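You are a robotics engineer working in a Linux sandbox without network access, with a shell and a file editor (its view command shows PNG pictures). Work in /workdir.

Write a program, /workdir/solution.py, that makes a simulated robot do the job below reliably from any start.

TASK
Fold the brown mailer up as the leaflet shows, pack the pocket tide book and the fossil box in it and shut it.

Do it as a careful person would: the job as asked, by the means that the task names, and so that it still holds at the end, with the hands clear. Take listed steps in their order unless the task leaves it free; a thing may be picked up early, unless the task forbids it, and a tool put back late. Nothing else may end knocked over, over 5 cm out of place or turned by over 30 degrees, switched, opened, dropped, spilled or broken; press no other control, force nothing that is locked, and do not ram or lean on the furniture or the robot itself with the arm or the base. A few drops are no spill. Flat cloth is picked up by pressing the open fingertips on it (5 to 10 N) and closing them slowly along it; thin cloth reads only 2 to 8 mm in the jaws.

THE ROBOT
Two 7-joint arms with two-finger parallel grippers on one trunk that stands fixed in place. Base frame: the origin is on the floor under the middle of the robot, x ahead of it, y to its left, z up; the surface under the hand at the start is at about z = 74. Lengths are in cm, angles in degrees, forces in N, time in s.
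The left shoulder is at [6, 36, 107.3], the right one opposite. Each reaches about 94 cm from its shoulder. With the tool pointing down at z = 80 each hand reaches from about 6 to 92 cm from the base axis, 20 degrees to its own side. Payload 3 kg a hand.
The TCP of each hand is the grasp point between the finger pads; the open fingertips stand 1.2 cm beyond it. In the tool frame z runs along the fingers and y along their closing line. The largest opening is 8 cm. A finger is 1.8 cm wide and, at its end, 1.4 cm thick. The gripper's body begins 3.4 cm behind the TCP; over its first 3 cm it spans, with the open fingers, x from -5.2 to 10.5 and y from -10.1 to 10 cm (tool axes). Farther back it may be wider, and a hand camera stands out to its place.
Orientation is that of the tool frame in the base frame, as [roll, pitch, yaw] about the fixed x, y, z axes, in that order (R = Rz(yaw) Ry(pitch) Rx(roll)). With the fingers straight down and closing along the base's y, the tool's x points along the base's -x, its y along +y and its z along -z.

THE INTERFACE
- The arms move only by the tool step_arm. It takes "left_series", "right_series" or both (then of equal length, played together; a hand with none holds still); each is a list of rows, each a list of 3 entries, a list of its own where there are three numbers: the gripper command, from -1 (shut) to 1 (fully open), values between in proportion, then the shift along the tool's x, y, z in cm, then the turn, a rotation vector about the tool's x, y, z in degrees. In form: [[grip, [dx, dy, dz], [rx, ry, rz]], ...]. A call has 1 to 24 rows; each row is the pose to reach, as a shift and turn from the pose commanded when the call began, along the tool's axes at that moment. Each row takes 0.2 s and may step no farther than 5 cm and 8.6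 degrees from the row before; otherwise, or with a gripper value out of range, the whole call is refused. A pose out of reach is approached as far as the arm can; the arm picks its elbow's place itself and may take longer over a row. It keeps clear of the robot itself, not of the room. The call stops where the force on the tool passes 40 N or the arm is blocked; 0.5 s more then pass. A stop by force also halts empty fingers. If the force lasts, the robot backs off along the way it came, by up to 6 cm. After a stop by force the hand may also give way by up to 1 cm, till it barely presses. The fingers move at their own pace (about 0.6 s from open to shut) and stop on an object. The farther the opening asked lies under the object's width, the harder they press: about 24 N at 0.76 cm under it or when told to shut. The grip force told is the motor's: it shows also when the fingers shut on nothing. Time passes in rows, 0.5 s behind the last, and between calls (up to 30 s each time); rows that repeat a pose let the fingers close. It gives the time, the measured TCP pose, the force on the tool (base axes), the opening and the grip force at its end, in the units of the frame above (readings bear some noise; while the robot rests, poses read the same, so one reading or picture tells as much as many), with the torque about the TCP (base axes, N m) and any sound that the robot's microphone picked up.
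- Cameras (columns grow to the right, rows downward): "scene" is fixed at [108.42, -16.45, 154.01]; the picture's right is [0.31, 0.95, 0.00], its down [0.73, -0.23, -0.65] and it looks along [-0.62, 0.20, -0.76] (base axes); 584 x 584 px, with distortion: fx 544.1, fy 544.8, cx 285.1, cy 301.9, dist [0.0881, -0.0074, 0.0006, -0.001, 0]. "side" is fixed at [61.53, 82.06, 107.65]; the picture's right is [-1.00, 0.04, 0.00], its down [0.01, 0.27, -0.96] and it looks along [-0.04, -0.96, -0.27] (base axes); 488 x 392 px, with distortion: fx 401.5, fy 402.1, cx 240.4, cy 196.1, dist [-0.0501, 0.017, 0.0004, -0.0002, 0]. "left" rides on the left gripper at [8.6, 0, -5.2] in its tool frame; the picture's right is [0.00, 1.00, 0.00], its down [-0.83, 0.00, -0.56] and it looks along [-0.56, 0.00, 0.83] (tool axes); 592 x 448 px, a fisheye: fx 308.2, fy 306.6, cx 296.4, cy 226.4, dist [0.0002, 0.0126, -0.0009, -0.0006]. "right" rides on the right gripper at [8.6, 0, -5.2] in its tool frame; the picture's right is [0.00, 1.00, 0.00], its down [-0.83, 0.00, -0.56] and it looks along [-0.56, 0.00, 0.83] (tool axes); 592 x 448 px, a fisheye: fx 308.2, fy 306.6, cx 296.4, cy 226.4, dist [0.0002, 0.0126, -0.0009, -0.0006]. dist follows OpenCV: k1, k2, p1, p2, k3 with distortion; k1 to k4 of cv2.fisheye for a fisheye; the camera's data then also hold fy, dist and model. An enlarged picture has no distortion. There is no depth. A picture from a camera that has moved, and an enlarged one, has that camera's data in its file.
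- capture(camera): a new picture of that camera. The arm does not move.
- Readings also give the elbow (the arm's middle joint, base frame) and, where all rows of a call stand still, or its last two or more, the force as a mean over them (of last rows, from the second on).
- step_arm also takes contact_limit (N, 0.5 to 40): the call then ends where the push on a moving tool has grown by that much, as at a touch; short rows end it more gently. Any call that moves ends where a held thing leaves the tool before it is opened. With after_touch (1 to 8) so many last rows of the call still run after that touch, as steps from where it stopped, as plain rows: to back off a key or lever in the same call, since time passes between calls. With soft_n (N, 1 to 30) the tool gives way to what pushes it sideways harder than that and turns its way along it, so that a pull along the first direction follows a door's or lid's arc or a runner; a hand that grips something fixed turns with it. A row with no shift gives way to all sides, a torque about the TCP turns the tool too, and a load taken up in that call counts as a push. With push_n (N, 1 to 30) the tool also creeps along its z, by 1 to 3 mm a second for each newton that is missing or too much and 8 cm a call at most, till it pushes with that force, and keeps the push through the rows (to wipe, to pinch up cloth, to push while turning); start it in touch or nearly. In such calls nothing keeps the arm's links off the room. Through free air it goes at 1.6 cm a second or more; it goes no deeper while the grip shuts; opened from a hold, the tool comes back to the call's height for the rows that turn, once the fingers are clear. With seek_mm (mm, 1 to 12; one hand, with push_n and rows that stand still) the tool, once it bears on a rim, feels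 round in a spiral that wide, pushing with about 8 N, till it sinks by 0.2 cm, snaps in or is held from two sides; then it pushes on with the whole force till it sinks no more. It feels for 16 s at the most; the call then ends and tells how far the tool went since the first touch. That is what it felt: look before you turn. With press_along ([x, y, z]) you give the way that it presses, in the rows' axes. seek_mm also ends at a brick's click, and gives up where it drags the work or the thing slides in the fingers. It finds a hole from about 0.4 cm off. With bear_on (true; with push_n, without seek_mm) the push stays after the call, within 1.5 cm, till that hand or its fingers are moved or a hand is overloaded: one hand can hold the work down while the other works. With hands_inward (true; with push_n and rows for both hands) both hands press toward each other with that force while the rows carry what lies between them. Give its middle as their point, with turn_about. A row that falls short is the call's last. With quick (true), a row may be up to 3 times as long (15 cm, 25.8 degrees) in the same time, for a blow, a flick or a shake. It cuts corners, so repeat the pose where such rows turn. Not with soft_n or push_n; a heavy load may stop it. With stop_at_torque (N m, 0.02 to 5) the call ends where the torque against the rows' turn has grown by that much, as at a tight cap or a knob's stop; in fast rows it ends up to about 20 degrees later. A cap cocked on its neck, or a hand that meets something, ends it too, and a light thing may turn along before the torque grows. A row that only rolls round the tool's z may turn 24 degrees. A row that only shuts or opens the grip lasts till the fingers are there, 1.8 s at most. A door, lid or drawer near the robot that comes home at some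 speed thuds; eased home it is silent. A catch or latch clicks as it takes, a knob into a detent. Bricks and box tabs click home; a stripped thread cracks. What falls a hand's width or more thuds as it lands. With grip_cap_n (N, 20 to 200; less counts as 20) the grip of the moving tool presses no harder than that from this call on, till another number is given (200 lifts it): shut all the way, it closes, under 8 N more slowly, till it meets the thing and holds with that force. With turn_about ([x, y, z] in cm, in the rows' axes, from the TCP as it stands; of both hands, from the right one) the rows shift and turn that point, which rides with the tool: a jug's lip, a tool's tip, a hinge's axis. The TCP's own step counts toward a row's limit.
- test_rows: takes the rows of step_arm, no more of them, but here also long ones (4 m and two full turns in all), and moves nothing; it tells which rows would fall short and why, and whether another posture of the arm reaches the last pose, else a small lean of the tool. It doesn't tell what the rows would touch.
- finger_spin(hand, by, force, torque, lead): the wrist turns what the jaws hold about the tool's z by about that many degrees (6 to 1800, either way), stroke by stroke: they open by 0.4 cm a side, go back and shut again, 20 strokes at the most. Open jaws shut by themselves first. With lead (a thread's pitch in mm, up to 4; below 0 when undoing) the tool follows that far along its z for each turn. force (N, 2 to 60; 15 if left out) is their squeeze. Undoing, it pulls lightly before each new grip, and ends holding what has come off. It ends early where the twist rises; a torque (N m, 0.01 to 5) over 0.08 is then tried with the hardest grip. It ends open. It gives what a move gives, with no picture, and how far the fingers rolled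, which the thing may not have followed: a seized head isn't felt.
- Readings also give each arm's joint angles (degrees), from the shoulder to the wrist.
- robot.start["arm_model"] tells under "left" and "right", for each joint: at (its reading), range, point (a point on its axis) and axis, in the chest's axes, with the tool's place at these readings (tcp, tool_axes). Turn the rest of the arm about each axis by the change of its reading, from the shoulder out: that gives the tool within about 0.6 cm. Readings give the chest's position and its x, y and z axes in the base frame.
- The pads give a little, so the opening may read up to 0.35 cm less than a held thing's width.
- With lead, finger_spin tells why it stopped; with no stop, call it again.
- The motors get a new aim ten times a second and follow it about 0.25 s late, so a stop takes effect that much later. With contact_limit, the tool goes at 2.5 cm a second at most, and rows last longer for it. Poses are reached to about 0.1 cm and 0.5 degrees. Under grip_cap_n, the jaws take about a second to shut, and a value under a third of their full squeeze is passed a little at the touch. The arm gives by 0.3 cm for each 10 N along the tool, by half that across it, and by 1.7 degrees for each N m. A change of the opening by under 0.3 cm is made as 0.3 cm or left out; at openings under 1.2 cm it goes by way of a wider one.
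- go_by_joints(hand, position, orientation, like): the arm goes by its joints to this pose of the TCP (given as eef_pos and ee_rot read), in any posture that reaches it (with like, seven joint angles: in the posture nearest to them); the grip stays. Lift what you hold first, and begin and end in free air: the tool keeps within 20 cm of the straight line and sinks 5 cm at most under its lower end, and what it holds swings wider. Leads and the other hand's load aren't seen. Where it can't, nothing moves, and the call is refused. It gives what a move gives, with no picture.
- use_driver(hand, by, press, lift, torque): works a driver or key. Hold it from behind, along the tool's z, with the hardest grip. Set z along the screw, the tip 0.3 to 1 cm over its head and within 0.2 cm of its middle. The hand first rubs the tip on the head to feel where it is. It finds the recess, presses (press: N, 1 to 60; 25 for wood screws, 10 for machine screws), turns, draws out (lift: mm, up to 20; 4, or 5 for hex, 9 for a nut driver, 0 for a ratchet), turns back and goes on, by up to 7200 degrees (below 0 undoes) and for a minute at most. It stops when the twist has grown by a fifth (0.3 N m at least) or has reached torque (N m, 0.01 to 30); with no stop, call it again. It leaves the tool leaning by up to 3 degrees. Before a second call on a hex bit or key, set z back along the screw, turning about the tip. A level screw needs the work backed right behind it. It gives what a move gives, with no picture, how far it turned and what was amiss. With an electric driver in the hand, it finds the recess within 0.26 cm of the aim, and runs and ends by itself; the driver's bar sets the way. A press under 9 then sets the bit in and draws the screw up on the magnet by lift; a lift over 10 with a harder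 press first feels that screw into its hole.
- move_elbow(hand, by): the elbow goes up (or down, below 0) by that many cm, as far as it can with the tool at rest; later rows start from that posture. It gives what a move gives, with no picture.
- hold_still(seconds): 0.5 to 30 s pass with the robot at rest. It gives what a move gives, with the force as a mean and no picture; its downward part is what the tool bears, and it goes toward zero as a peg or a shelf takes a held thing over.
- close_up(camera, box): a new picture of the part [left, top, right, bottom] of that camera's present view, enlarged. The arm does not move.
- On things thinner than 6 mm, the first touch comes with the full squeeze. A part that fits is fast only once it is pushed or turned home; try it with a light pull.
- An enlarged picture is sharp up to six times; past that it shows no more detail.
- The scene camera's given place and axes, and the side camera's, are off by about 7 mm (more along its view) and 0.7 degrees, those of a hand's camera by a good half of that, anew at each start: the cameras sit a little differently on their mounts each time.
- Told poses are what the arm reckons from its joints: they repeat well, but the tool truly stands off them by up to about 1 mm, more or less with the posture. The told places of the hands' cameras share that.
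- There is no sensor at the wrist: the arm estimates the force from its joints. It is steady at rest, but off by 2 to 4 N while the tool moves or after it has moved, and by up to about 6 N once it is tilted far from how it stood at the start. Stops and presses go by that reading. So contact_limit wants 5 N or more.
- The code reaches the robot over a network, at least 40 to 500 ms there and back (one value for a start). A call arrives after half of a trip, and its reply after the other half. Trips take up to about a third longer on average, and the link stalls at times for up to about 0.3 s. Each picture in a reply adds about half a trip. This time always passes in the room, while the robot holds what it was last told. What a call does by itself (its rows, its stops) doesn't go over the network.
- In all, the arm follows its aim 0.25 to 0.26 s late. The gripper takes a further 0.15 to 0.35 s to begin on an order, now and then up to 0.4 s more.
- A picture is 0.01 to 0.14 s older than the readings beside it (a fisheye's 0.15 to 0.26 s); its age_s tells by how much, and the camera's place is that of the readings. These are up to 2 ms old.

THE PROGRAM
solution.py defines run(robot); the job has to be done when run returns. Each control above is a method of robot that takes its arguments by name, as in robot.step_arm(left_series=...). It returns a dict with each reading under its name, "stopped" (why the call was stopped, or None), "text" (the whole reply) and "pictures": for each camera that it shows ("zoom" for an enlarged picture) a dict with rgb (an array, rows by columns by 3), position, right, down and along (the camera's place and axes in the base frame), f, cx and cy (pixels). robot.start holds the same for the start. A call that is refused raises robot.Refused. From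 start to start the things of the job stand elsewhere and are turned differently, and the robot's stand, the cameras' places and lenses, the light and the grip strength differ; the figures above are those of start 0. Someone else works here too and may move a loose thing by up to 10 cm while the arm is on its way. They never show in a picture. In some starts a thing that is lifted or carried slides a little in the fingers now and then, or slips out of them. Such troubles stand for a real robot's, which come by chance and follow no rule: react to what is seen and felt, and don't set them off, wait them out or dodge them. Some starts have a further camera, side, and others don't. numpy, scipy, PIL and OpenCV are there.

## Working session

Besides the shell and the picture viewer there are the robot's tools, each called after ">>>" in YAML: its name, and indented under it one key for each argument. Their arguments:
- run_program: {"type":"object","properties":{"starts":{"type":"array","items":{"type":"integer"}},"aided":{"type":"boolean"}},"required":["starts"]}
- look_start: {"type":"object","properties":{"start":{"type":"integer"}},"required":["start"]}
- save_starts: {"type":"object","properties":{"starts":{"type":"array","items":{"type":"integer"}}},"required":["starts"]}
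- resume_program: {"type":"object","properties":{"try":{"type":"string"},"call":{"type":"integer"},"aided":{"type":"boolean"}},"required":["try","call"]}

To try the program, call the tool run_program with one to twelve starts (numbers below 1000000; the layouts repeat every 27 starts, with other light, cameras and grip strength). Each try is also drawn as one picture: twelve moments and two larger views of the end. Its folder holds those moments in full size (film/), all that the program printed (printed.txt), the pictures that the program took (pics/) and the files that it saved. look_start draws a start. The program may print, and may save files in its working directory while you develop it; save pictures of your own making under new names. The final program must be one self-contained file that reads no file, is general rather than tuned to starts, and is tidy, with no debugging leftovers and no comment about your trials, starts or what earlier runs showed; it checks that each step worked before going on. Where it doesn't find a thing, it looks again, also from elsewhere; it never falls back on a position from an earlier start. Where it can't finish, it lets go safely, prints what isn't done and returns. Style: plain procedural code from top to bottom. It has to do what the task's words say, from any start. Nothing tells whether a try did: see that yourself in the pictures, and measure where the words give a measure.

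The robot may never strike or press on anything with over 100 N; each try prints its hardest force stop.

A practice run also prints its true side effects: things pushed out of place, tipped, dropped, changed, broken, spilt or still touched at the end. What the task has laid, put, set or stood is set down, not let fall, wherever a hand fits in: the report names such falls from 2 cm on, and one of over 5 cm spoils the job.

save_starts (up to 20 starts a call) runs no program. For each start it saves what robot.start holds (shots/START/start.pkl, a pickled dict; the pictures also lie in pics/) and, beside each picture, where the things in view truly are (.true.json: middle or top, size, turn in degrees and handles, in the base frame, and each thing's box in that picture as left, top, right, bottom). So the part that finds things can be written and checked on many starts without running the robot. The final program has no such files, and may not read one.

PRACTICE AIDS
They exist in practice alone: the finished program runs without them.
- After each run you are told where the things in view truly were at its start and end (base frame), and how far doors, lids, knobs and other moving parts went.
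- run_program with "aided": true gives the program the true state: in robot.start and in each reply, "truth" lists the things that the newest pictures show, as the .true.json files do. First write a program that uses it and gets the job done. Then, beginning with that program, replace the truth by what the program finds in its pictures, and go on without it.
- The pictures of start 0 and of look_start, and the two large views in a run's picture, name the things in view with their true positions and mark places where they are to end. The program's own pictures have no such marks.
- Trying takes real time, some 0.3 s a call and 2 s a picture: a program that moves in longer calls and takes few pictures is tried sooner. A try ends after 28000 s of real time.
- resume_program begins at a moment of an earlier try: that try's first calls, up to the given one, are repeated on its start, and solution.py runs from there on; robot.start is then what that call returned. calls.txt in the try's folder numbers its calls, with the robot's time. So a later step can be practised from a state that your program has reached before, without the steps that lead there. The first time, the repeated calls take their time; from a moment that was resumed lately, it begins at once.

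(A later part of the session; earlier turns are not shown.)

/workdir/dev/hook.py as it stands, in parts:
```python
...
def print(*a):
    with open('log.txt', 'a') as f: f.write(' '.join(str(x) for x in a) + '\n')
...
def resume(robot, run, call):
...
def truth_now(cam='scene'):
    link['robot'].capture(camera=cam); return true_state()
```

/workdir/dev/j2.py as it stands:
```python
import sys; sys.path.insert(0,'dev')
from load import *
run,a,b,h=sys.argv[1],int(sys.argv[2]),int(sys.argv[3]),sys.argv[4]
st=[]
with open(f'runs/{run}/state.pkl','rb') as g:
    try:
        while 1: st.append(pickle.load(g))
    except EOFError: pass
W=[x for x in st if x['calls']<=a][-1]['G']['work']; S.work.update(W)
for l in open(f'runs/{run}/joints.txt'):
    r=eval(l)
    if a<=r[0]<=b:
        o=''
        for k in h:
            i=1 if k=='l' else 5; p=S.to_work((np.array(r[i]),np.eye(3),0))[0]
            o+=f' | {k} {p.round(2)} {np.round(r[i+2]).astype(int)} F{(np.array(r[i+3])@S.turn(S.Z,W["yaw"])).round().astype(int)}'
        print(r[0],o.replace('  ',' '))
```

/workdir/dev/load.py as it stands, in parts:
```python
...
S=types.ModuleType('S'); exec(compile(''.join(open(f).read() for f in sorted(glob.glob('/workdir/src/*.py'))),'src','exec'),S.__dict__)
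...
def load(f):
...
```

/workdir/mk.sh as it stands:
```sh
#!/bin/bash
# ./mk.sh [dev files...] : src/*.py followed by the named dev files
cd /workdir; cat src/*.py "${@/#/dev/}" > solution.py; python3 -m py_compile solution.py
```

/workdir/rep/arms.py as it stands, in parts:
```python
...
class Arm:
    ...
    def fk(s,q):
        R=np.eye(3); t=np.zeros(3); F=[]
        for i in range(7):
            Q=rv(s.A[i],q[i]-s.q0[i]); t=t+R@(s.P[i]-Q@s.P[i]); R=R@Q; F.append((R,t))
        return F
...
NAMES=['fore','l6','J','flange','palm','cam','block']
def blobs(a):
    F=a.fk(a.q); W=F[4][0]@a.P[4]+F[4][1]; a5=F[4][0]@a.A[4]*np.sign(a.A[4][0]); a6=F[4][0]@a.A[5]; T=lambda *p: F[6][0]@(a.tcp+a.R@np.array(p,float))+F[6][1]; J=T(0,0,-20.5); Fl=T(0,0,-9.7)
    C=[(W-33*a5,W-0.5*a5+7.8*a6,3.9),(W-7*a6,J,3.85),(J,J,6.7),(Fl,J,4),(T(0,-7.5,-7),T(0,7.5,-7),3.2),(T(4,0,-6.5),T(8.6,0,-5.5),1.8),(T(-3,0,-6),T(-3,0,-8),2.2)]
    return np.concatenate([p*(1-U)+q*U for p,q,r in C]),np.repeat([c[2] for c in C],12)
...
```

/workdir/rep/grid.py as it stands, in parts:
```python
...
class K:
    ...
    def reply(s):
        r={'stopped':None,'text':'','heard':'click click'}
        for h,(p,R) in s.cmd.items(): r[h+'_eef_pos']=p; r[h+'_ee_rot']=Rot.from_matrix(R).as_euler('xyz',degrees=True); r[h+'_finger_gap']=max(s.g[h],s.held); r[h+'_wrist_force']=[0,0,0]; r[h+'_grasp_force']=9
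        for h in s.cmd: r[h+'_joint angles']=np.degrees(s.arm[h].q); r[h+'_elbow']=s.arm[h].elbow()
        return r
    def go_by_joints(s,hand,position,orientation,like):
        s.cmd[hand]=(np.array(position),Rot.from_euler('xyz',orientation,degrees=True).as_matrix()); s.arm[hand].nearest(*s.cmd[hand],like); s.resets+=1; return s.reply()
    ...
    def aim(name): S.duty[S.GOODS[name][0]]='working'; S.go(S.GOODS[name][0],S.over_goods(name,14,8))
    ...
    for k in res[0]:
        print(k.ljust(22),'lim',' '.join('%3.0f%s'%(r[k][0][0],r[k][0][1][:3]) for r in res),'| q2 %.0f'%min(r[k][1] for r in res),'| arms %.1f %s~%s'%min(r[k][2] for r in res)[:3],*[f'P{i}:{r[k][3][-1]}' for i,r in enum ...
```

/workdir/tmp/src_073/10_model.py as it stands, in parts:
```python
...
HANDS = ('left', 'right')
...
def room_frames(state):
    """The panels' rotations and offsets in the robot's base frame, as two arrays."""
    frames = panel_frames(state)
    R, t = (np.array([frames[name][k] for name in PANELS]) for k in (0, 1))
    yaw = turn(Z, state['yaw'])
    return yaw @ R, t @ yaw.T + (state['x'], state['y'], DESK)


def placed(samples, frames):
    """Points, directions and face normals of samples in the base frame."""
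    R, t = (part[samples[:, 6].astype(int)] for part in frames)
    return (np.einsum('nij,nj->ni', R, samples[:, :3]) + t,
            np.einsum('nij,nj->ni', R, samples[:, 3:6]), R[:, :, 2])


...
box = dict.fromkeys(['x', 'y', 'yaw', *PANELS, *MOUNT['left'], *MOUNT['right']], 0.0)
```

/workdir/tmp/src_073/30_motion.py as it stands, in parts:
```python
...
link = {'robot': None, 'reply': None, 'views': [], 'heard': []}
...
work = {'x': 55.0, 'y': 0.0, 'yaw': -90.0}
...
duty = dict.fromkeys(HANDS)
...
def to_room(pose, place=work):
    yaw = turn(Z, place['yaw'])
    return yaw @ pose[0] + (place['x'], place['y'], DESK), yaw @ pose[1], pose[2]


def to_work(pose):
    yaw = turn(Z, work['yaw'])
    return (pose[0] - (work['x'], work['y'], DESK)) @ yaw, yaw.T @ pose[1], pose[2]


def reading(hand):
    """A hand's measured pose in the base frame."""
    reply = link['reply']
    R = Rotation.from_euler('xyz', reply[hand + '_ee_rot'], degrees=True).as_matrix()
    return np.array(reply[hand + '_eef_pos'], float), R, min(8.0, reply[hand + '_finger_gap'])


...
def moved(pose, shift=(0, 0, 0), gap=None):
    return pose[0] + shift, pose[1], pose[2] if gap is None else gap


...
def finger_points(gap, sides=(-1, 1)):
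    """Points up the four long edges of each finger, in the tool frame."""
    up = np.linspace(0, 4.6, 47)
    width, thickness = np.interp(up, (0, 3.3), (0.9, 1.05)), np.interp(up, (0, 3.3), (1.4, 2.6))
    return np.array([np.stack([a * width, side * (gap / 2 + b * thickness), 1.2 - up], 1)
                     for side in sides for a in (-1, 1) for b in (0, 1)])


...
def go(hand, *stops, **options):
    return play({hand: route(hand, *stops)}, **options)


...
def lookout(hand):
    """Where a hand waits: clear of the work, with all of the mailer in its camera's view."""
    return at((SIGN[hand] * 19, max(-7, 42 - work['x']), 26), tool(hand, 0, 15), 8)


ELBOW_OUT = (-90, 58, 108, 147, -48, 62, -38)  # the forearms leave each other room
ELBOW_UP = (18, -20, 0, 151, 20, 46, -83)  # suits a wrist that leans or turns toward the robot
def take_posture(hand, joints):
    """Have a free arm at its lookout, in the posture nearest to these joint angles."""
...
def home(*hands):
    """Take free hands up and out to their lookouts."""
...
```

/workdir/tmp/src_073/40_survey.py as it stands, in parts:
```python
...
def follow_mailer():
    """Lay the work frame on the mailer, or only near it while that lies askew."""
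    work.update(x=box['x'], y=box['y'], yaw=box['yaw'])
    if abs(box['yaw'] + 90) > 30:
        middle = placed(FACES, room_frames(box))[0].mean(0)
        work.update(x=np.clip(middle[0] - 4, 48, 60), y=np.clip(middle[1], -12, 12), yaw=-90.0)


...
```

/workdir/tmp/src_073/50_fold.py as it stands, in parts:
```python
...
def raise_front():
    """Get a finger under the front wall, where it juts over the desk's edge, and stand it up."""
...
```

```bash
cd /workdir && sed -n 1,200p rep/arms.py | cut -c1-220; cat rep/envelope.py | cut -c1-200 | head -30
```

```text
import numpy as np, pickle
from scipy.spatial.transform import Rotation as Rot
ST=pickle.load(open('/workdir/shots/0/start.pkl','rb')); AM=ST['arm_model']; CP=np.array(ST['chest position'])
def rv(a,t):
    K=np.array([[0,-a[2],a[1]],[a[2],0,-a[0]],[-a[1],a[0],0]]); return np.eye(3)+np.sin(t)*K+(1-np.cos(t))*K@K
class Arm:
    def __init__(s,h):
        m=AM[h]; s.q0=np.radians(m['at']); s.P=np.array(m['point'])+CP; s.A=np.array(m['axis']); s.A/=np.linalg.norm(s.A,axis=1)[:,None]
        s.tcp=np.array(m['tcp'])+CP; s.R=Rot.from_matrix(np.array(m['tool_axes']).T).as_matrix(); s.lim=np.radians(m['range']); s.q=s.q0.copy()
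    def fk(s,q):
        R=np.eye(3); t=np.zeros(3); F=[]
        for i in range(7):
            Q=rv(s.A[i],q[i]-s.q0[i]); t=t+R@(s.P[i]-Q@s.P[i]); R=R@Q; F.append((R,t))
        return F
    def ik(s,p,Rt,n=12,pull=0.0):
        q=s.q.copy()
        for k in range(n):
            F=s.fk(q); R,t=F[-1]; x=R@s.tcp+t; e=np.r_[(p-x)/100,0.3*Rot.from_matrix(Rt@(R@s.R).T).as_rotvec()]
            if k and np.abs(e).max()<2e-4: break
            J=np.array([np.r_[np.cross(R@s.A[i],x-R@s.P[i]-t)/100,0.3*R@s.A[i]] for i,(R,t) in enumerate(F)]).T
            for _ in range(3):
                d=J.T@np.linalg.solve(J@J.T+1e-4*np.eye(6),e); at=((q<=s.lim[:,0]+1e-6)&(d<0))|((q>=s.lim[:,1]-1e-6)&(d>0))
                if not at.any(): break
                J[:,at]=0
            q=np.clip(q+d*min(1,0.3/np.abs(d).max().clip(1e-9)),s.lim[:,0],s.lim[:,1])
        s.q=q; return np.linalg.norm(e[:3])*100,np.degrees(np.linalg.norm(e[3:])/0.3)
    def nearest(s,p,Rt,like):
        from scipy.optimize import least_squares
        def f(q):
            R,t=s.fk(q)[-1]; return np.r_[p-R@s.tcp-t,30*Rot.from_matrix(Rt@(R@s.R).T).as_rotvec(),0.3*(q-np.radians(like))]
        s.q=least_squares(f,np.radians(like),bounds=s.lim.T).x; return s.ik(p,Rt)
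    def elbow(s): F=s.fk(s.q); return F[2][0]@s.P[3]+F[2][1]
    def balls(s,q=None):
        F=s.fk(s.q if q is None else q); W=s.P[4]; a5,a6=s.A[4],s.A[5]; T=lambda *p: s.tcp+s.R@np.array(p,float)
        C=[('l4',3,s.P[3]-5*s.A[3],s.P[3]+5*s.A[3],6),('l5',4,W-21*a5,W-33*a5,5.5),('plate',4,W-5*a6-20*a5,W-9*a6,4),('l6',5,W-4*a6,W+1*a6,4.5),('l67',5,T(0,0,-15),T(0,0,-25),4.5),
           ('l7',6,T(0,0,-13),T(0,0,-14),4.4),('hand',6,T(0,-7.5,-7),T(0,7.5,-7),3.2),('block',6,T(-3,0,-8.5),T(-3,0,-11),2.4),('cam',6,T(4,0,-5.5),T(8.6,0,-5.5),2)]
        B=[];N=[]
        for n,i,a,b,r in C:
            for u in np.linspace(0,1,int(np.linalg.norm(b-a)/2)+2): B.append(np.r_[F[i][0]@(a+(b-a)*u)+F[i][1],r]); N.append(n)
        return np.array(B),np.array(N)
def clearance(L,R,skip=('hand','block','cam')):
    (A,a),(B,b)=L.balls(),R.balls(); D=np.linalg.norm(A[:,None,:3]-B[None,:,:3],axis=2)-A[:,None,3]-B[None,:,3]
    D[np.isin(a,skip)[:,None]&np.isin(b,skip)[None]]=99
    i,j=np.unravel_index(D.argmin(),D.shape); return D[i,j],a[i],b[j]

U=np.linspace(0,1,12)[:,None]
NAMES=['fore','l6','J','flange','palm','cam','block']
def blobs(a):
    F=a.fk(a.q); W=F[4][0]@a.P[4]+F[4][1]; a5=F[4][0]@a.A[4]*np.sign(a.A[4][0]); a6=F[4][0]@a.A[5]; T=lambda *p: F[6][0]@(a.tcp+a.R@np.array(p,float))+F[6][1]; J=T(0,0,-20.5); Fl=T(0,0,-9.7)
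    C=[(W-33*a5,W-0.5*a5+7.8*a6,3.9),(W-7*a6,J,3.85),(J,J,6.7),(Fl,J,4),(T(0,-7.5,-7),T(0,7.5,-7),3.2),(T(4,0,-6.5),T(8.6,0,-5.5),1.8),(T(-3,0,-6),T(-3,0,-8),2.2)]
    return np.concatenate([p*(1-U)+q*U for p,q,r in C]),np.repeat([c[2] for c in C],12)
def gapbetween(L,R,who=False):
    (A,r),(B,_)=blobs(L),blobs(R); D=np.linalg.norm(A[:,None]-B[None],axis=2)-r[:,None]-r[None]; i,j=np.unravel_index(D.argmin(),D.shape)
    return (D.min(),NAMES[i//12],NAMES[j//12]) if who else D.min()
"""lowest height of any hand part over each place (u,v) outside the blank, per step"""
import sys; sys.path[:0]=['/workdir/rep','/workdir/dev']
import grid; from grid import *
from clear import parts
low={}; p0=S.play
def play(paths,*a,**k):
    f=sys._getframe(1)
    while f.f_code.co_name in('go','grip','hold_down'): f=f.f_back
    for h,rows in paths.items():
        for p,R,g in rows:
            for n,P in parts(g).items():
                W=P@R.T+p; W=W[(W[:,2]<3.2)&((np.abs(W[:,0])>21)|((W[:,1]>-6)&(np.abs(W[:,0])>14)&(np.abs(W[:,1])>6)))]
                if len(W) and f.f_code.co_name not in('pack','carry'): low.setdefault((f.f_code.co_name,n),[]).append(W)
    return p0(paths,*a,**k)
S.play=play; chain((50,0,-90,[]))
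for k,v in low.items():
    W=np.concatenate(v); W[:,0]=np.abs(W[:,0]); L=W[W[:,2]<2.6]
    print(k,'zmin %.1f'%W[:,2].min(),'under 2.6: u',(L[:,0].min().round(1),L[:,0].max().round(1)) if len(L) else '', 'v',(L[:,1].min().round(1),L[:,1].max().round(1)) if len(L) else '')
```

```bash
cd /workdir && cat > rep/sweep.py <<'E'
"""least distance of the arm (joint-linear path) to the standing lid"""
import sys; sys.path[:0]=['/workdir/rep','/workdir/dev']
import arms,numpy as np
from load import S
def lidpts(x,y,yaw,**kw):
    st={**S.box,'x':x,'y':y,'yaw':yaw,'front':90,'back':90,**{f'{h} {k}':90 for h in S.HANDS for k in('outer','top','inner','front ear','back ear')},**kw}
    return S.placed(np.r_[S.EDGES,S.FACES],S.room_frames(st))[0]
def sweep(h,qa,qb,P,show=True):
    a=arms.Arm(h); best=(99,)
    for t in np.linspace(0,1,41):
        a.q=np.radians(np.array(qa)*(1-t)+np.array(qb)*t); F=a.fk(a.q); p=F[6][0]@a.tcp+F[6][1]; R=F[6][0]@a.R
        B,r=arms.blobs(a); D=np.linalg.norm(B[:,None]-P[None],axis=2)-r[:,None]; i=D.min(1).argmin()
        fp=S.finger_points(8).reshape(-1,3)[::6]@R.T+p; d2=np.linalg.norm(fp[:,None]-P[None],axis=2).min()
        best=min(best,(D.min(),arms.NAMES[i//12],t),(d2,'finger',t))
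        if show and round(t*40)%5==0: print('%.2f'%t,S.to_work((p,R,0))[0].round(1),R[:,2].round(2),'%.1f %s fing %.1f'%(D.min(),arms.NAMES[i//12],d2))
    return best
if __name__=='__main__':
    S.work.update(x=49.9,y=.6,yaw=-93); print(sweep('left',[-91,57,110,148,-46,60,-40],[23,-21,-5,151,18,46,-87],lidpts(49.9,.6,-93)))
    S.work.update(x=48.7,y=1.4,yaw=-94); print(sweep('right',[-86,68,111,152,-56,66,-21],[21,-25,3,156,21,45,-78],lidpts(48.7,1.4,-94)))
E
python3 rep/sweep.py
```

```text
0.00 [-19.7  -6.4  27.1] [-0.01 -0.26 -0.97] 17.0 palm fing 14.8
0.12 [-16.6 -11.1  18. ] [-0.28 -0.15 -0.95] 9.0 palm fing 11.2
0.25 [-16.8 -15.3  11.5] [-0.45 -0.02 -0.89] 8.0 palm fing 8.4
0.38 [-19.2 -17.3   7.9] [-0.52  0.08 -0.85] 7.1 palm fing 9.8
0.50 [-21.9 -16.7   7.3] [-0.51  0.14 -0.85] 9.4 palm fing 12.2
0.62 [-23.5 -14.1   9.5] [-0.44  0.15 -0.89] 11.1 palm fing 13.9
0.75 [-23.4 -10.8  14. ] [-0.3   0.08 -0.95] 10.4 palm fing 13.5
0.88 [-21.7  -7.9  20.4] [-0.14 -0.06 -0.99] 13.3 palm fing 12.7
1.00 [-19.3  -6.4  27.7] [ 0.01 -0.27 -0.96] 17.2 palm fing 14.7
(np.float64(6.753058272197149), 'palm', np.float64(0.325))
0.00 [19.6 -6.5 27.1] [ 0.01  0.26 -0.97] 16.8 palm fing 14.5
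0.12 [ 17.  -13.2  17.9] [-0.3   0.1  -0.95] 10.0 palm fing 11.8
0.25 [ 18.3 -18.4  11.2] [-0.49 -0.07 -0.87] 7.9 palm fing 10.4
0.38 [ 21.5 -20.6   7.3] [-0.57 -0.19 -0.8 ] 8.5 palm fing 13.0
0.50 [ 24.6 -19.6   6.2] [-0.58 -0.25 -0.78] 10.4 J fing 15.3
0.62 [ 26.  -16.3   7.7] [-0.51 -0.24 -0.83] 11.1 J fing 15.9
0.75 [ 25.3 -12.1  11.9] [-0.37 -0.16 -0.92] 11.2 palm fing 15.5
0.88 [22.8 -8.6 18.5] [-0.19  0.01 -0.98] 12.2 palm fing 13.0
1.00 [19.6 -6.7 26.7] [-0.    0.25 -0.97] 16.5 palm fing 14.4
(np.float64(7.5454577550863045), 'palm', np.float64(0.30000000000000004))
```

```bash
cd /workdir && cat > rep/front.py <<'E'
import sys; sys.path[:0]=['/workdir/rep','/workdir/dev']
from grid import *
def one(a):
    x,y,yaw,post=a; R=K(); S.link.update(robot=R,reply=R.reply()); S.aim.update({h:S.reading(h) for h in S.HANDS}); S.duty.update(left=None,right=None)
    S.box.update(dict.fromkeys(S.PANELS,0.0)); S.look=lambda *a,**k:0; S.box.update(x=x,y=y,yaw=yaw); S.follow_mailer(); S.home(*S.HANDS)
    if post: S.take_posture('left',post)
    R.n=0; R.worst=(99,); R.log=[]; R.margin=(99,''); R.q2=99; S.raise_front(); return R.margin,R.q2,R.worst,R.log
if __name__=='__main__':
    from multiprocessing import Pool
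    P=[(40.2,7,-87),(39,10,-90),(39,0,-90),(39,-6,-90),(40,3,-98),(40,3,-82),(44,8,-90),(44,-8,-90),(49,0,-90)]
    for post in (None,S.ELBOW_UP):
        with Pool(2) as p: res=p.map(one,[(*a,post) for a in P])
        print(post)
        for a,r in zip(P,res): print(' ',a,'%.0f %s'%r[0],'q2 %.0f'%r[1],'arms %.1f'%r[2][0],r[3])
E
python3 rep/front.py; python3 -c "
import sys; sys.path[:0]=['rep']
import arms; print(arms.AM['left']['range'])"; for r in runs/07[23]_start* runs/065_start*; do echo $r $(grep -A1 '> raise the front' $r/log.txt | grep -o '([0-9.,-]*) e' | head -1); done
```

```text
None
  (40.2, 7, -87) 4 lJ4c8 q2 12 arms 5.7 []
  (39, 10, -90) 2 lJ4c8 q2 19 arms 5.7 []
  (39, 0, -90) 8 lJ4c8 q2 14 arms 5.7 []
  (39, -6, -90) 14 lJ4c8 q2 15 arms 5.7 []
  (40, 3, -98) 11 lJ4c8 q2 20 arms 5.7 []
  (40, 3, -82) 5 lJ4c8 q2 9 arms 5.7 []
  (44, 8, -90) 10 lJ4c8 q2 22 arms 5.7 []
  (44, -8, -90) 20 rJ4c8 q2 19 arms 5.7 []
  (49, 0, -90) 20 lJ4c3 q2 25 arms 5.7 []
(18, -20, 0, 151, 20, 46, -83)
  (40.2, 7, -87) 0 lJ4c8 q2 -34 arms 5.7 []
  (39, 10, -90) 0 lJ3c5 q2 -43 arms 5.7 []
  (39, 0, -90) 6 lJ4c8 q2 -27 arms 5.7 []
  (39, -6, -90) 12 lJ4c8 q2 -21 arms 5.7 []
  (40, 3, -98) 6 lJ4c3 q2 -23 arms 5.7 []
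  (40, 3, -82) 3 lJ4c8 q2 -35 arms 5.7 []
  (44, 8, -90) 5 lJ4c3 q2 -28 arms 5.7 []
  (44, -8, -90) 20 rJ4c8 q2 -18 arms 5.7 []
  (49, 0, -90) 17 lJ4c3 q2 -24 arms 5.7 []
[[-164.0, 164.0], [-99.0, 99.0], [-164.0, 164.0], [6.0, 174.0], [-164.0, 164.0], [-33.0, 179.0], [-209.0, 119.0]]
runs/072_start1 (45.5,-0.2,-89) e
runs/072_start2 (45.7,0.8,-91) e
runs/072_start3 (50.6,-0.1,-88) e
runs/072_start4 (40.7,0.0,-90) e
runs/073_start13 (41.0,1.0,-92) e
runs/073_start5 (50.5,0.1,-89) e
runs/073_start6 (45.3,0.0,-89) e
runs/073_start8 (40.2,7.0,-87) e
runs/065_start0 (40.4,0.0,-90) e
runs/065_start7 (50.3,2.0,-92) e
```

```bash
cd /workdir && python3 dev/j2.py 073_start8 27 28 r; python3 dev/j2.py 073_start8 132 133 l; grep -h 'out of reach' runs/0[4-7]*/log.txt | grep -v '073_start8' | cut -c1-260 | tail -8; grep -n 'hand out of reach' -r runs/0[0-3]*/log.txt | cut -c1-330 | tail -3
```

```text
27  | r [30.66 -2.82 10.26] [-43 28 65 147 -52 24 -6] F[0 0 0]
28  | r [30.47 -3.25 21.02] [-73 34 101 148 -42 40 -19] F[1 0 1]
132  | l [-6.04 -9.52 10.31] [ 70  26 -47 132 -137 -31  83] F[-1 0 0]
133  | l [-14.66 -7.54 16.17] [ 48  11 -33 134 -164 -33  96] F[1 1 0]
  !! c61 left hand out of reach, approached as far as the arm can: row 1 (row 1: joint 3 at its end (1 is at the shoulder); short by 1.1 cm and 4.0 degrees)
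NOT DONE a pose is out of reach
  !! c28 left hand out of reach, approached as far as the arm can: row 3 (row 3: joint 5, 6 at its end (1 is at the shoulder); short by 3.7 cm and 8.0 degrees)
  !! c54 left hand out of reach, approached as far as the arm can: row 2 (row 2: joint 3 at its end (1 is at the shoulder); short by 0.4 cm and 2.0 degrees)
Trying to raise the front wall: a pose is out of reach.
  !! c56 left hand out of reach, approached as far as the arm can: row 1 (row 1: joint 3 at its end (1 is at the shoulder); short by 0.6 cm and 0.0 degrees)
  !! c58 left hand out of reach, approached as far as the arm can: row 4 (row 4: the arm would meet the robot's body; short by 0.9 cm and 0.0 degrees)
  !! c133 left hand out of reach, approached as far as the arm can: row 4 (row 4: joint 5, 6 at its end (1 is at the shoulder); short by 3.1 cm and 0.0 degrees)
runs/029_start0/log.txt:35:  !! left hand out of reach, approached as far as the arm can: row 1 (row 1: joint 5, 6 at its end (1 is at the shoulder); short by 2.0 cm and 2.0 degrees)
runs/029_start0/log.txt:38:  !! left hand out of reach, approached as far as the arm can: row 1 (row 1: joint 5, 6 at its end (1 is at the shoulder); short by 1.0 cm and 2.0 degrees)
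runs/030_start0/log.txt:34:  !! left hand out of reach, approached as far as the arm can: row 15 (row 15: the arm is stretched; short by 2.3 cm and 5.0 degrees)
```

```bash
cd /workdir && cat > dev/jump.py <<'E'
"""things that changed place between looks"""
import sys,glob,pickle,numpy as np
for pat in sys.argv[1:]:
  for d in sorted(glob.glob(f'runs/{pat}*')):
    last={}; out=[]
    for f in sorted(glob.glob(d+'/v*.pkl')):
        D=pickle.load(open(f,'rb'))
        for n,t in D['truth'].items():
            if n.startswith('brown mailer ') or n=='loan board' or 'centre' not in t: continue
            p=np.array([*t['centre'][:2],t.get('yaw',0)])
            if n in last and (np.linalg.norm((p-last[n])[:2])>1.6 or abs((p[2]-last[n][2]+180)%360-180)>4.5):
                if n=='brown mailer' and 'before' in D:
                    e=p-[D['before'][k] for k in('x','y','yaw')]
                    out.append(f"{f.split('/v')[-1][:3]}M{(p-last[n]).round().astype(int)}~{e.round().astype(int)}".replace('  ',' '))
                else: out.append(f"{f.split('/v')[-1][:3]}{n[:6]}{(p-last[n]).round().astype(int)}")
            last[n]=p
    print(d[5:],*out)
E
python3 dev/jump.py 065 072 073
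```

```text
065_start0 001M[-8 -3 7]~[0 0 0] 005M[ 6 1 -6]~[0 0 0] 006M[3 0 6]~[0 0 0] 037pocket[-13  -1  61] 038pocket[  0 -22   0] 041fossil[ -9   7 321] 042fossil[ 4 22 -1]
065_start7 001M[-7 -8 -6]~[0 0 0] 035pocket[-18 -15  25] 036pocket[  0 -22   0] 039fossil[-15   1 318] 040fossil[ 4 22  0]
072_start1 001M[-12  5 -36]~[0 0 0] 002M[ -5  6 -26]~[0 0 0] 006M[4 0 1]~[0 0 0] 038pocket[-18  -1 133] 039pocket[  1 -22   0] 042fossil[-15  13  13] 043fossil[ 3 22 -1]
072_start2 001M[-8 -5 30]~[0 0 0] 004M[ 4 -1 1]~[0 0 0] 036pocket[-10  -9 338] 037pocket[  0 -22   0] 040fossil[-13   8  -1] 041fossil[ 4 22  0]
072_start3 001M[ -3 -1 -29]~[0 0 0] 002M[ -2 -2 -32]~[0 0 0] 003M[ -7 -2 -30]~[0 0 0] 004M[ -4  1 -33]~[0 0 0] 005M[ -2  2 -34]~[0 0 0] 006M[ -2  0 -14]~[0 0 0] 040pocket[-22 -15  54] 041pocket[  2 -22   0] 044fossil[-21   2 -15] 045fossil[ 2 22  1] 058M[2 0 0]~[ 2 0 -1] 058pocket[   2    0 -360] 058fossil[2 0 0]
072_start4 001M[-8 -1 -4]~[0 0 0] 004M[7 1 0]~[0 0 1] 036pocket[-11 -10  75] 037pocket[  1 -22   0] 040fossil[-10   6 239] 041fossil[ 3 22  0] 052M[-2 0 1]~[-2 0 0] 052pocket[-2  0  1] 052fossil[-2  0  1]
073_start13 001M[-10 -9 25]~[0 0 0] 004M[7 1 3]~[0 0 0] 036pocket[-13 -12  57] 037pocket[  0 -22   0] 040fossil[ -7   8 288] 041fossil[ 4 22  0] 047M[ 1 -1 6]~[ 1 -1 5] 047pocket[   1   -1 -354] 047fossil[   1   -1 -354]
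073_start5 001M[ -3 -10 -1]~[0 0 0] 002M[-4 -2 -8]~[0 0 1] 003M[-3 0 -6]~[0 0 1] 037pocket[-17 -10 -23] 039pocket[ -3  -1 357] 040pocket[  1 -22   0] 043fossil[-26  -3  44] 044fossil[ 3 22  0]
073_start6 001M[ -8  6 -14]~[0 0 0] 005M[3 0 0]~[0 0 0] 037pocket[-18   2  67] 038pocket[  1 -22   0] 041fossil[ -14   15 -129] 042fossil[ 3 22 -1] 045M[-1 -3 -7]~[-1 -3 -7] 045pocket[ 0 -3 -6] 045fossil[-1 -3 -6]
073_start8 001M[ -7 -10  9]~[0 0 1] 002M[-2 -2 -2]~[0 0 0] 005M[7 1 2]~[0 0 0] 006M[2 0 0]~[0 0 0] 038pocket[-15 -12  10] 039pocket[  2 -22   0] 042M[-1 0 -7]~[-1 0 -8] 042pocket[-1  0 -6] 042fossil[-16  -5 -38] 043fossil[  1  23 355]
```

```bash
cd /workdir && cat > dev/x.py <<'E'
def run(robot):
    resume(robot, '073_start6', 387)
    def swap(hand, joints, up):
        pose = moved(lookout(hand), up * Z)
        if up: go(hand, pose)
        p, R, _ = to_room(pose); t0 = link['reply']['clock']
        r = link['reply'] = robot.go_by_joints(hand=hand, position=p.tolist(), like=list(joints), orientation=Rotation.from_matrix(R).as_euler('xyz', degrees=True).tolist())
        aim[hand] = (*reading(hand)[:2], 8); q = np.round(r[hand + '_joint angles']).astype(int)
        if up: go(hand, lookout(hand))
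        T = truth_now('scene'); print(hand[0], up, 'dt %.1f' % (r['clock'] - t0), q, np.round(link['reply'][hand + '_joint angles']).astype(int), [round(T.get(k, 0), 1) for k in ('x', 'y', 'yaw')], [l[:150] for l in r['text'].split('\n') if not l.startswith(('left', 'right', 'clock', 'chest', 'stops so'))])
    for up in (12, 12, 0, 0):
        for hand in HANDS:
            for joints in (ELBOW_UP, ELBOW_OUT): swap(hand, joints, up)
E
./mk.sh hook.py main.py x.py
```

```text
(no output)
```

>>> resume_program:
  try: "073_start6"
  call: 387
  aided: true

```text
start 6: the program ran to its end; ended at 892 s after 48 calls; force stops 0; side effects: none; picture: runs/074_start6/film.png
truly, at the start (base frame, cm): brown mailer middle [53.9, -6.5, 74.1], turned -73.0 degrees; pocket tide book middle [67.5, 23.3, 75.6], turned 110.0 degrees; brown mailer inside top [54.3, -6.4, 74.3], turned -73.0 degrees; fossil box middle [59.9, -39.3, 75.6], turned 126.0 degrees; brown mailer right inner wall middle [59.2, -24.0, 74.1], turned to 0.0 degrees (shut 90.0, open 0.0); brown mailer right wall top middle [58.3, -20.9, 74.1], turned to 0.0 degrees (shut 90.0, open 0.0); brown mailer right outer wall middle [57.3, -17.8, 74.1], turned to -0.0 degrees (shut 90.0, open 0.0); brown mailer right front ear middle [49.0, -19.5, 74.1], turned to -0.0 degrees (shut 90.0, open 0.0); loan board middle [59.9, -39.3, 74.4], turned 29.0 degrees; brown mailer right back ear middle [65.2, -14.5, 74.1], turned to 0.0 degrees (shut 90.0, open 0.0); brown mailer left inner wall middle [48.5, 11.0, 74.1], turned to 0.0 degrees (shut 90.0, open 0.0); brown mailer front wall middle [45.7, -9.0, 74.1], turned to 0.0 degrees (shut 90.0, open 0.0); brown mailer left wall top middle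 [49.5, 7.9, 74.1], turned to 0.0 degrees (shut 90.0, open 0.0); brown mailer left outer wall middle [50.4, 4.8, 74.1], turned to -0.0 degrees (shut 90.0, open 0.0); brown mailer left back ear middle [58.8, 6.5, 74.1], turned to 0.0 degrees (shut 90.0, open 0.0); brown mailer right lid wing middle [73.2, -10.9, 74.1], turned to 0.0 degrees (shut 90.0, open 0.0)
truly, at the end (base frame, cm): brown mailer middle [49.9, 1.2, 74.1], turned -92.0 degrees; pocket tide book middle [49.9, 3.8, 75.1], turned 178.0 degrees; brown mailer inside top [50.3, 1.2, 74.3], turned -92.0 degrees; fossil box middle [49.8, -1.4, 75.1], turned -2.0 degrees; brown mailer left lid wing middle [55.8, 10.9, 85.6], turned to 0.0 degrees (shut 90.0, open 0.0); brown mailer right lid wing middle [55.2, -8.8, 85.6], turned to 0.0 degrees (shut 90.0, open 0.0); brown mailer tuck flap middle [55.3, 1.1, 93.6], turned to 0.8 degrees (shut 90.0, open 0.0); brown mailer left wall top middle [50.1, 9.8, 80.1], turned to 80.7 degrees (shut 90.0, open 0.0); brown mailer right wall top middle [49.6, -7.3, 80.1], turned to 79.8 degrees (shut 90.0, open 0.0); brown mailer left front ear middle [47.0, 9.8, 77.0], turned to 89.5 degrees (shut 90.0, open 0.0); brown mailer left outer wall middle [50.2, 10.1, 77.1], turned to 89.6 degrees (shut 90.0, open 0.0); brown mailer left inner wall middle [50.1, 9.4, 77.3], turned to 98.6 degrees (shut 90.0, open 0.0); brown mailer right front ear middle [46.5, -7.2, 77.0], turned to 89.5 degrees (shut 90.0, open 0.0); brown mailer lid middle [55.5, 1.1, 85.5], turned to 1.2 degrees (shut 90.0, open 0.0); brown mailer right outer wall middle [49.6, -7.6, 77.1], turned to 89.6 degrees (shut 90.0, open 0.0); brown mailer right inner wall middle [49.6, -6.9, 77.3], turned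 to 99.4 degrees (shut 90.0, open 0.0)
truly, parts that move: brown mailer right inner wall turns from 90 (shut) to 0 (open) degrees: 0 at the start, 0 to 110 on the way, 99.4 at the end; brown mailer right wall top turns from 90 (shut) to 0 (open) degrees: 0 at the start, -0.4 to 98.9 on the way, 79.8 at the end; brown mailer right outer wall turns from 90 (shut) to 0 (open) degrees: -0 at the start, -2 to 90.5 on the way, 89.6 at the end; brown mailer right front ear turns from 90 (shut) to 0 (open) degrees: -0 at the start, -27.8 to 172 on the way, 89.5 at the end; brown mailer right back ear turns from 90 (shut) to 0 (open) degrees: 0 at the start, -40.3 to 170 on the way, 89.5 at the end; brown mailer left inner wall turns from 90 (shut) to 0 (open) degrees: 0 at the start, 0 to 110 on the way, 98.6 at the end; brown mailer front wall turns from 90 (shut) to 0 (open) degrees: 0 at the start, 0 to 148.3 on the way, 89.6 at the end; brown mailer left wall top turns from 90 (shut) to 0 (open) degrees: 0 at the start, -0.4 to 98.8 on the way, 80.7 at the end
```

```bash
cd /workdir && cat $(ls -td runs/* | head -1)/log.txt | cut -c1-260
```

```text
resumed 787.5 787.5 [array([ 0.03, -0.01,  0.02]), array([0.  , 0.01, 0.  ])]
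l 12 dt 4.8 [ 35 -30 -16 140   7  65 -76] [ 36 -22 -18 152  11  46 -82] [np.float64(49.9), np.float64(0.6), -93.0] []
l 12 dt 5.6 [-90  60 124 138 -37  76 -39] [-90  59 110 148 -48  62 -38] [np.float64(49.9), np.float64(0.6), -93.0] []
r 12 dt 4.7 [ 32 -33 -10 144   9  62 -66] [ 34 -25 -12 156  12  43 -72] [np.float64(49.9), np.float64(0.6), -93.0] []
r 12 dt 4.9 [-92  60 128 141 -36  73 -29] [-92  56 113 152 -46  57 -29] [np.float64(49.9), np.float64(0.6), -93.0] []
l 12 dt 5.2 [ 35 -30 -16 140   7  65 -76] [ 36 -22 -18 151  11  46 -82] [np.float64(49.9), np.float64(0.6), -93.0] []
l 12 dt 5.1 [-90  60 124 138 -37  76 -39] [-90  59 110 148 -48  61 -38] [np.float64(49.9), np.float64(0.6), -93.0] []
r 12 dt 5.1 [ 33 -33 -10 144   9  62 -66] [ 34 -25 -12 156  12  43 -72] [np.float64(49.9), np.float64(0.6), -93.0] []
r 12 dt 6.5 [-92  60 128 142 -36  73 -29] [-91  57 113 152 -47  58 -28] [np.float64(49.9), np.float64(0.6), -93.0] []
l 0 dt 5.3 [ 22 -20  -4 151  18  47 -87] [ 22 -20  -4 151  18  47 -87] [np.float64(49.9), np.float64(0.6), -93.0] []
l 0 dt 4.8 [-90  59 110 148 -48  61 -38] [-90  59 110 148 -48  61 -38] [np.float64(49.9), np.float64(0.6), -93.0] []
r 0 dt 4.7 [ 20 -24   2 155  21  45 -78] [ 20 -24   2 155  21  45 -78] [np.float64(49.9), np.float64(0.6), -93.0] []
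r 0 dt 5.2 [-91  58 113 152 -48  58 -28] [-91  58 113 152 -48  58 -28] [np.float64(49.9), np.float64(0.6), -93.0] []
l 0 dt 4.9 [ 23 -21  -5 151  18  47 -88] [ 23 -21  -5 151  18  47 -88] [np.float64(49.9), np.float64(0.6), -93.0] []
l 0 dt 4.7 [-90  59 110 148 -48  62 -38] [-90  59 110 148 -48  62 -38] [np.float64(49.9), np.float64(0.6), -93.0] []
r 0 dt 4.7 [ 20 -24   3 155  21  45 -78] [ 20 -24   3 155  21  45 -78] [np.float64(49.9), np.float64(0.6), -93.0] []
r 0 dt 4.9 [-91  58 113 152 -48  58 -28] [-91  58 113 152 -48  58 -28] [np.float64(49.9), np.float64(1.2), -92.0] []
```

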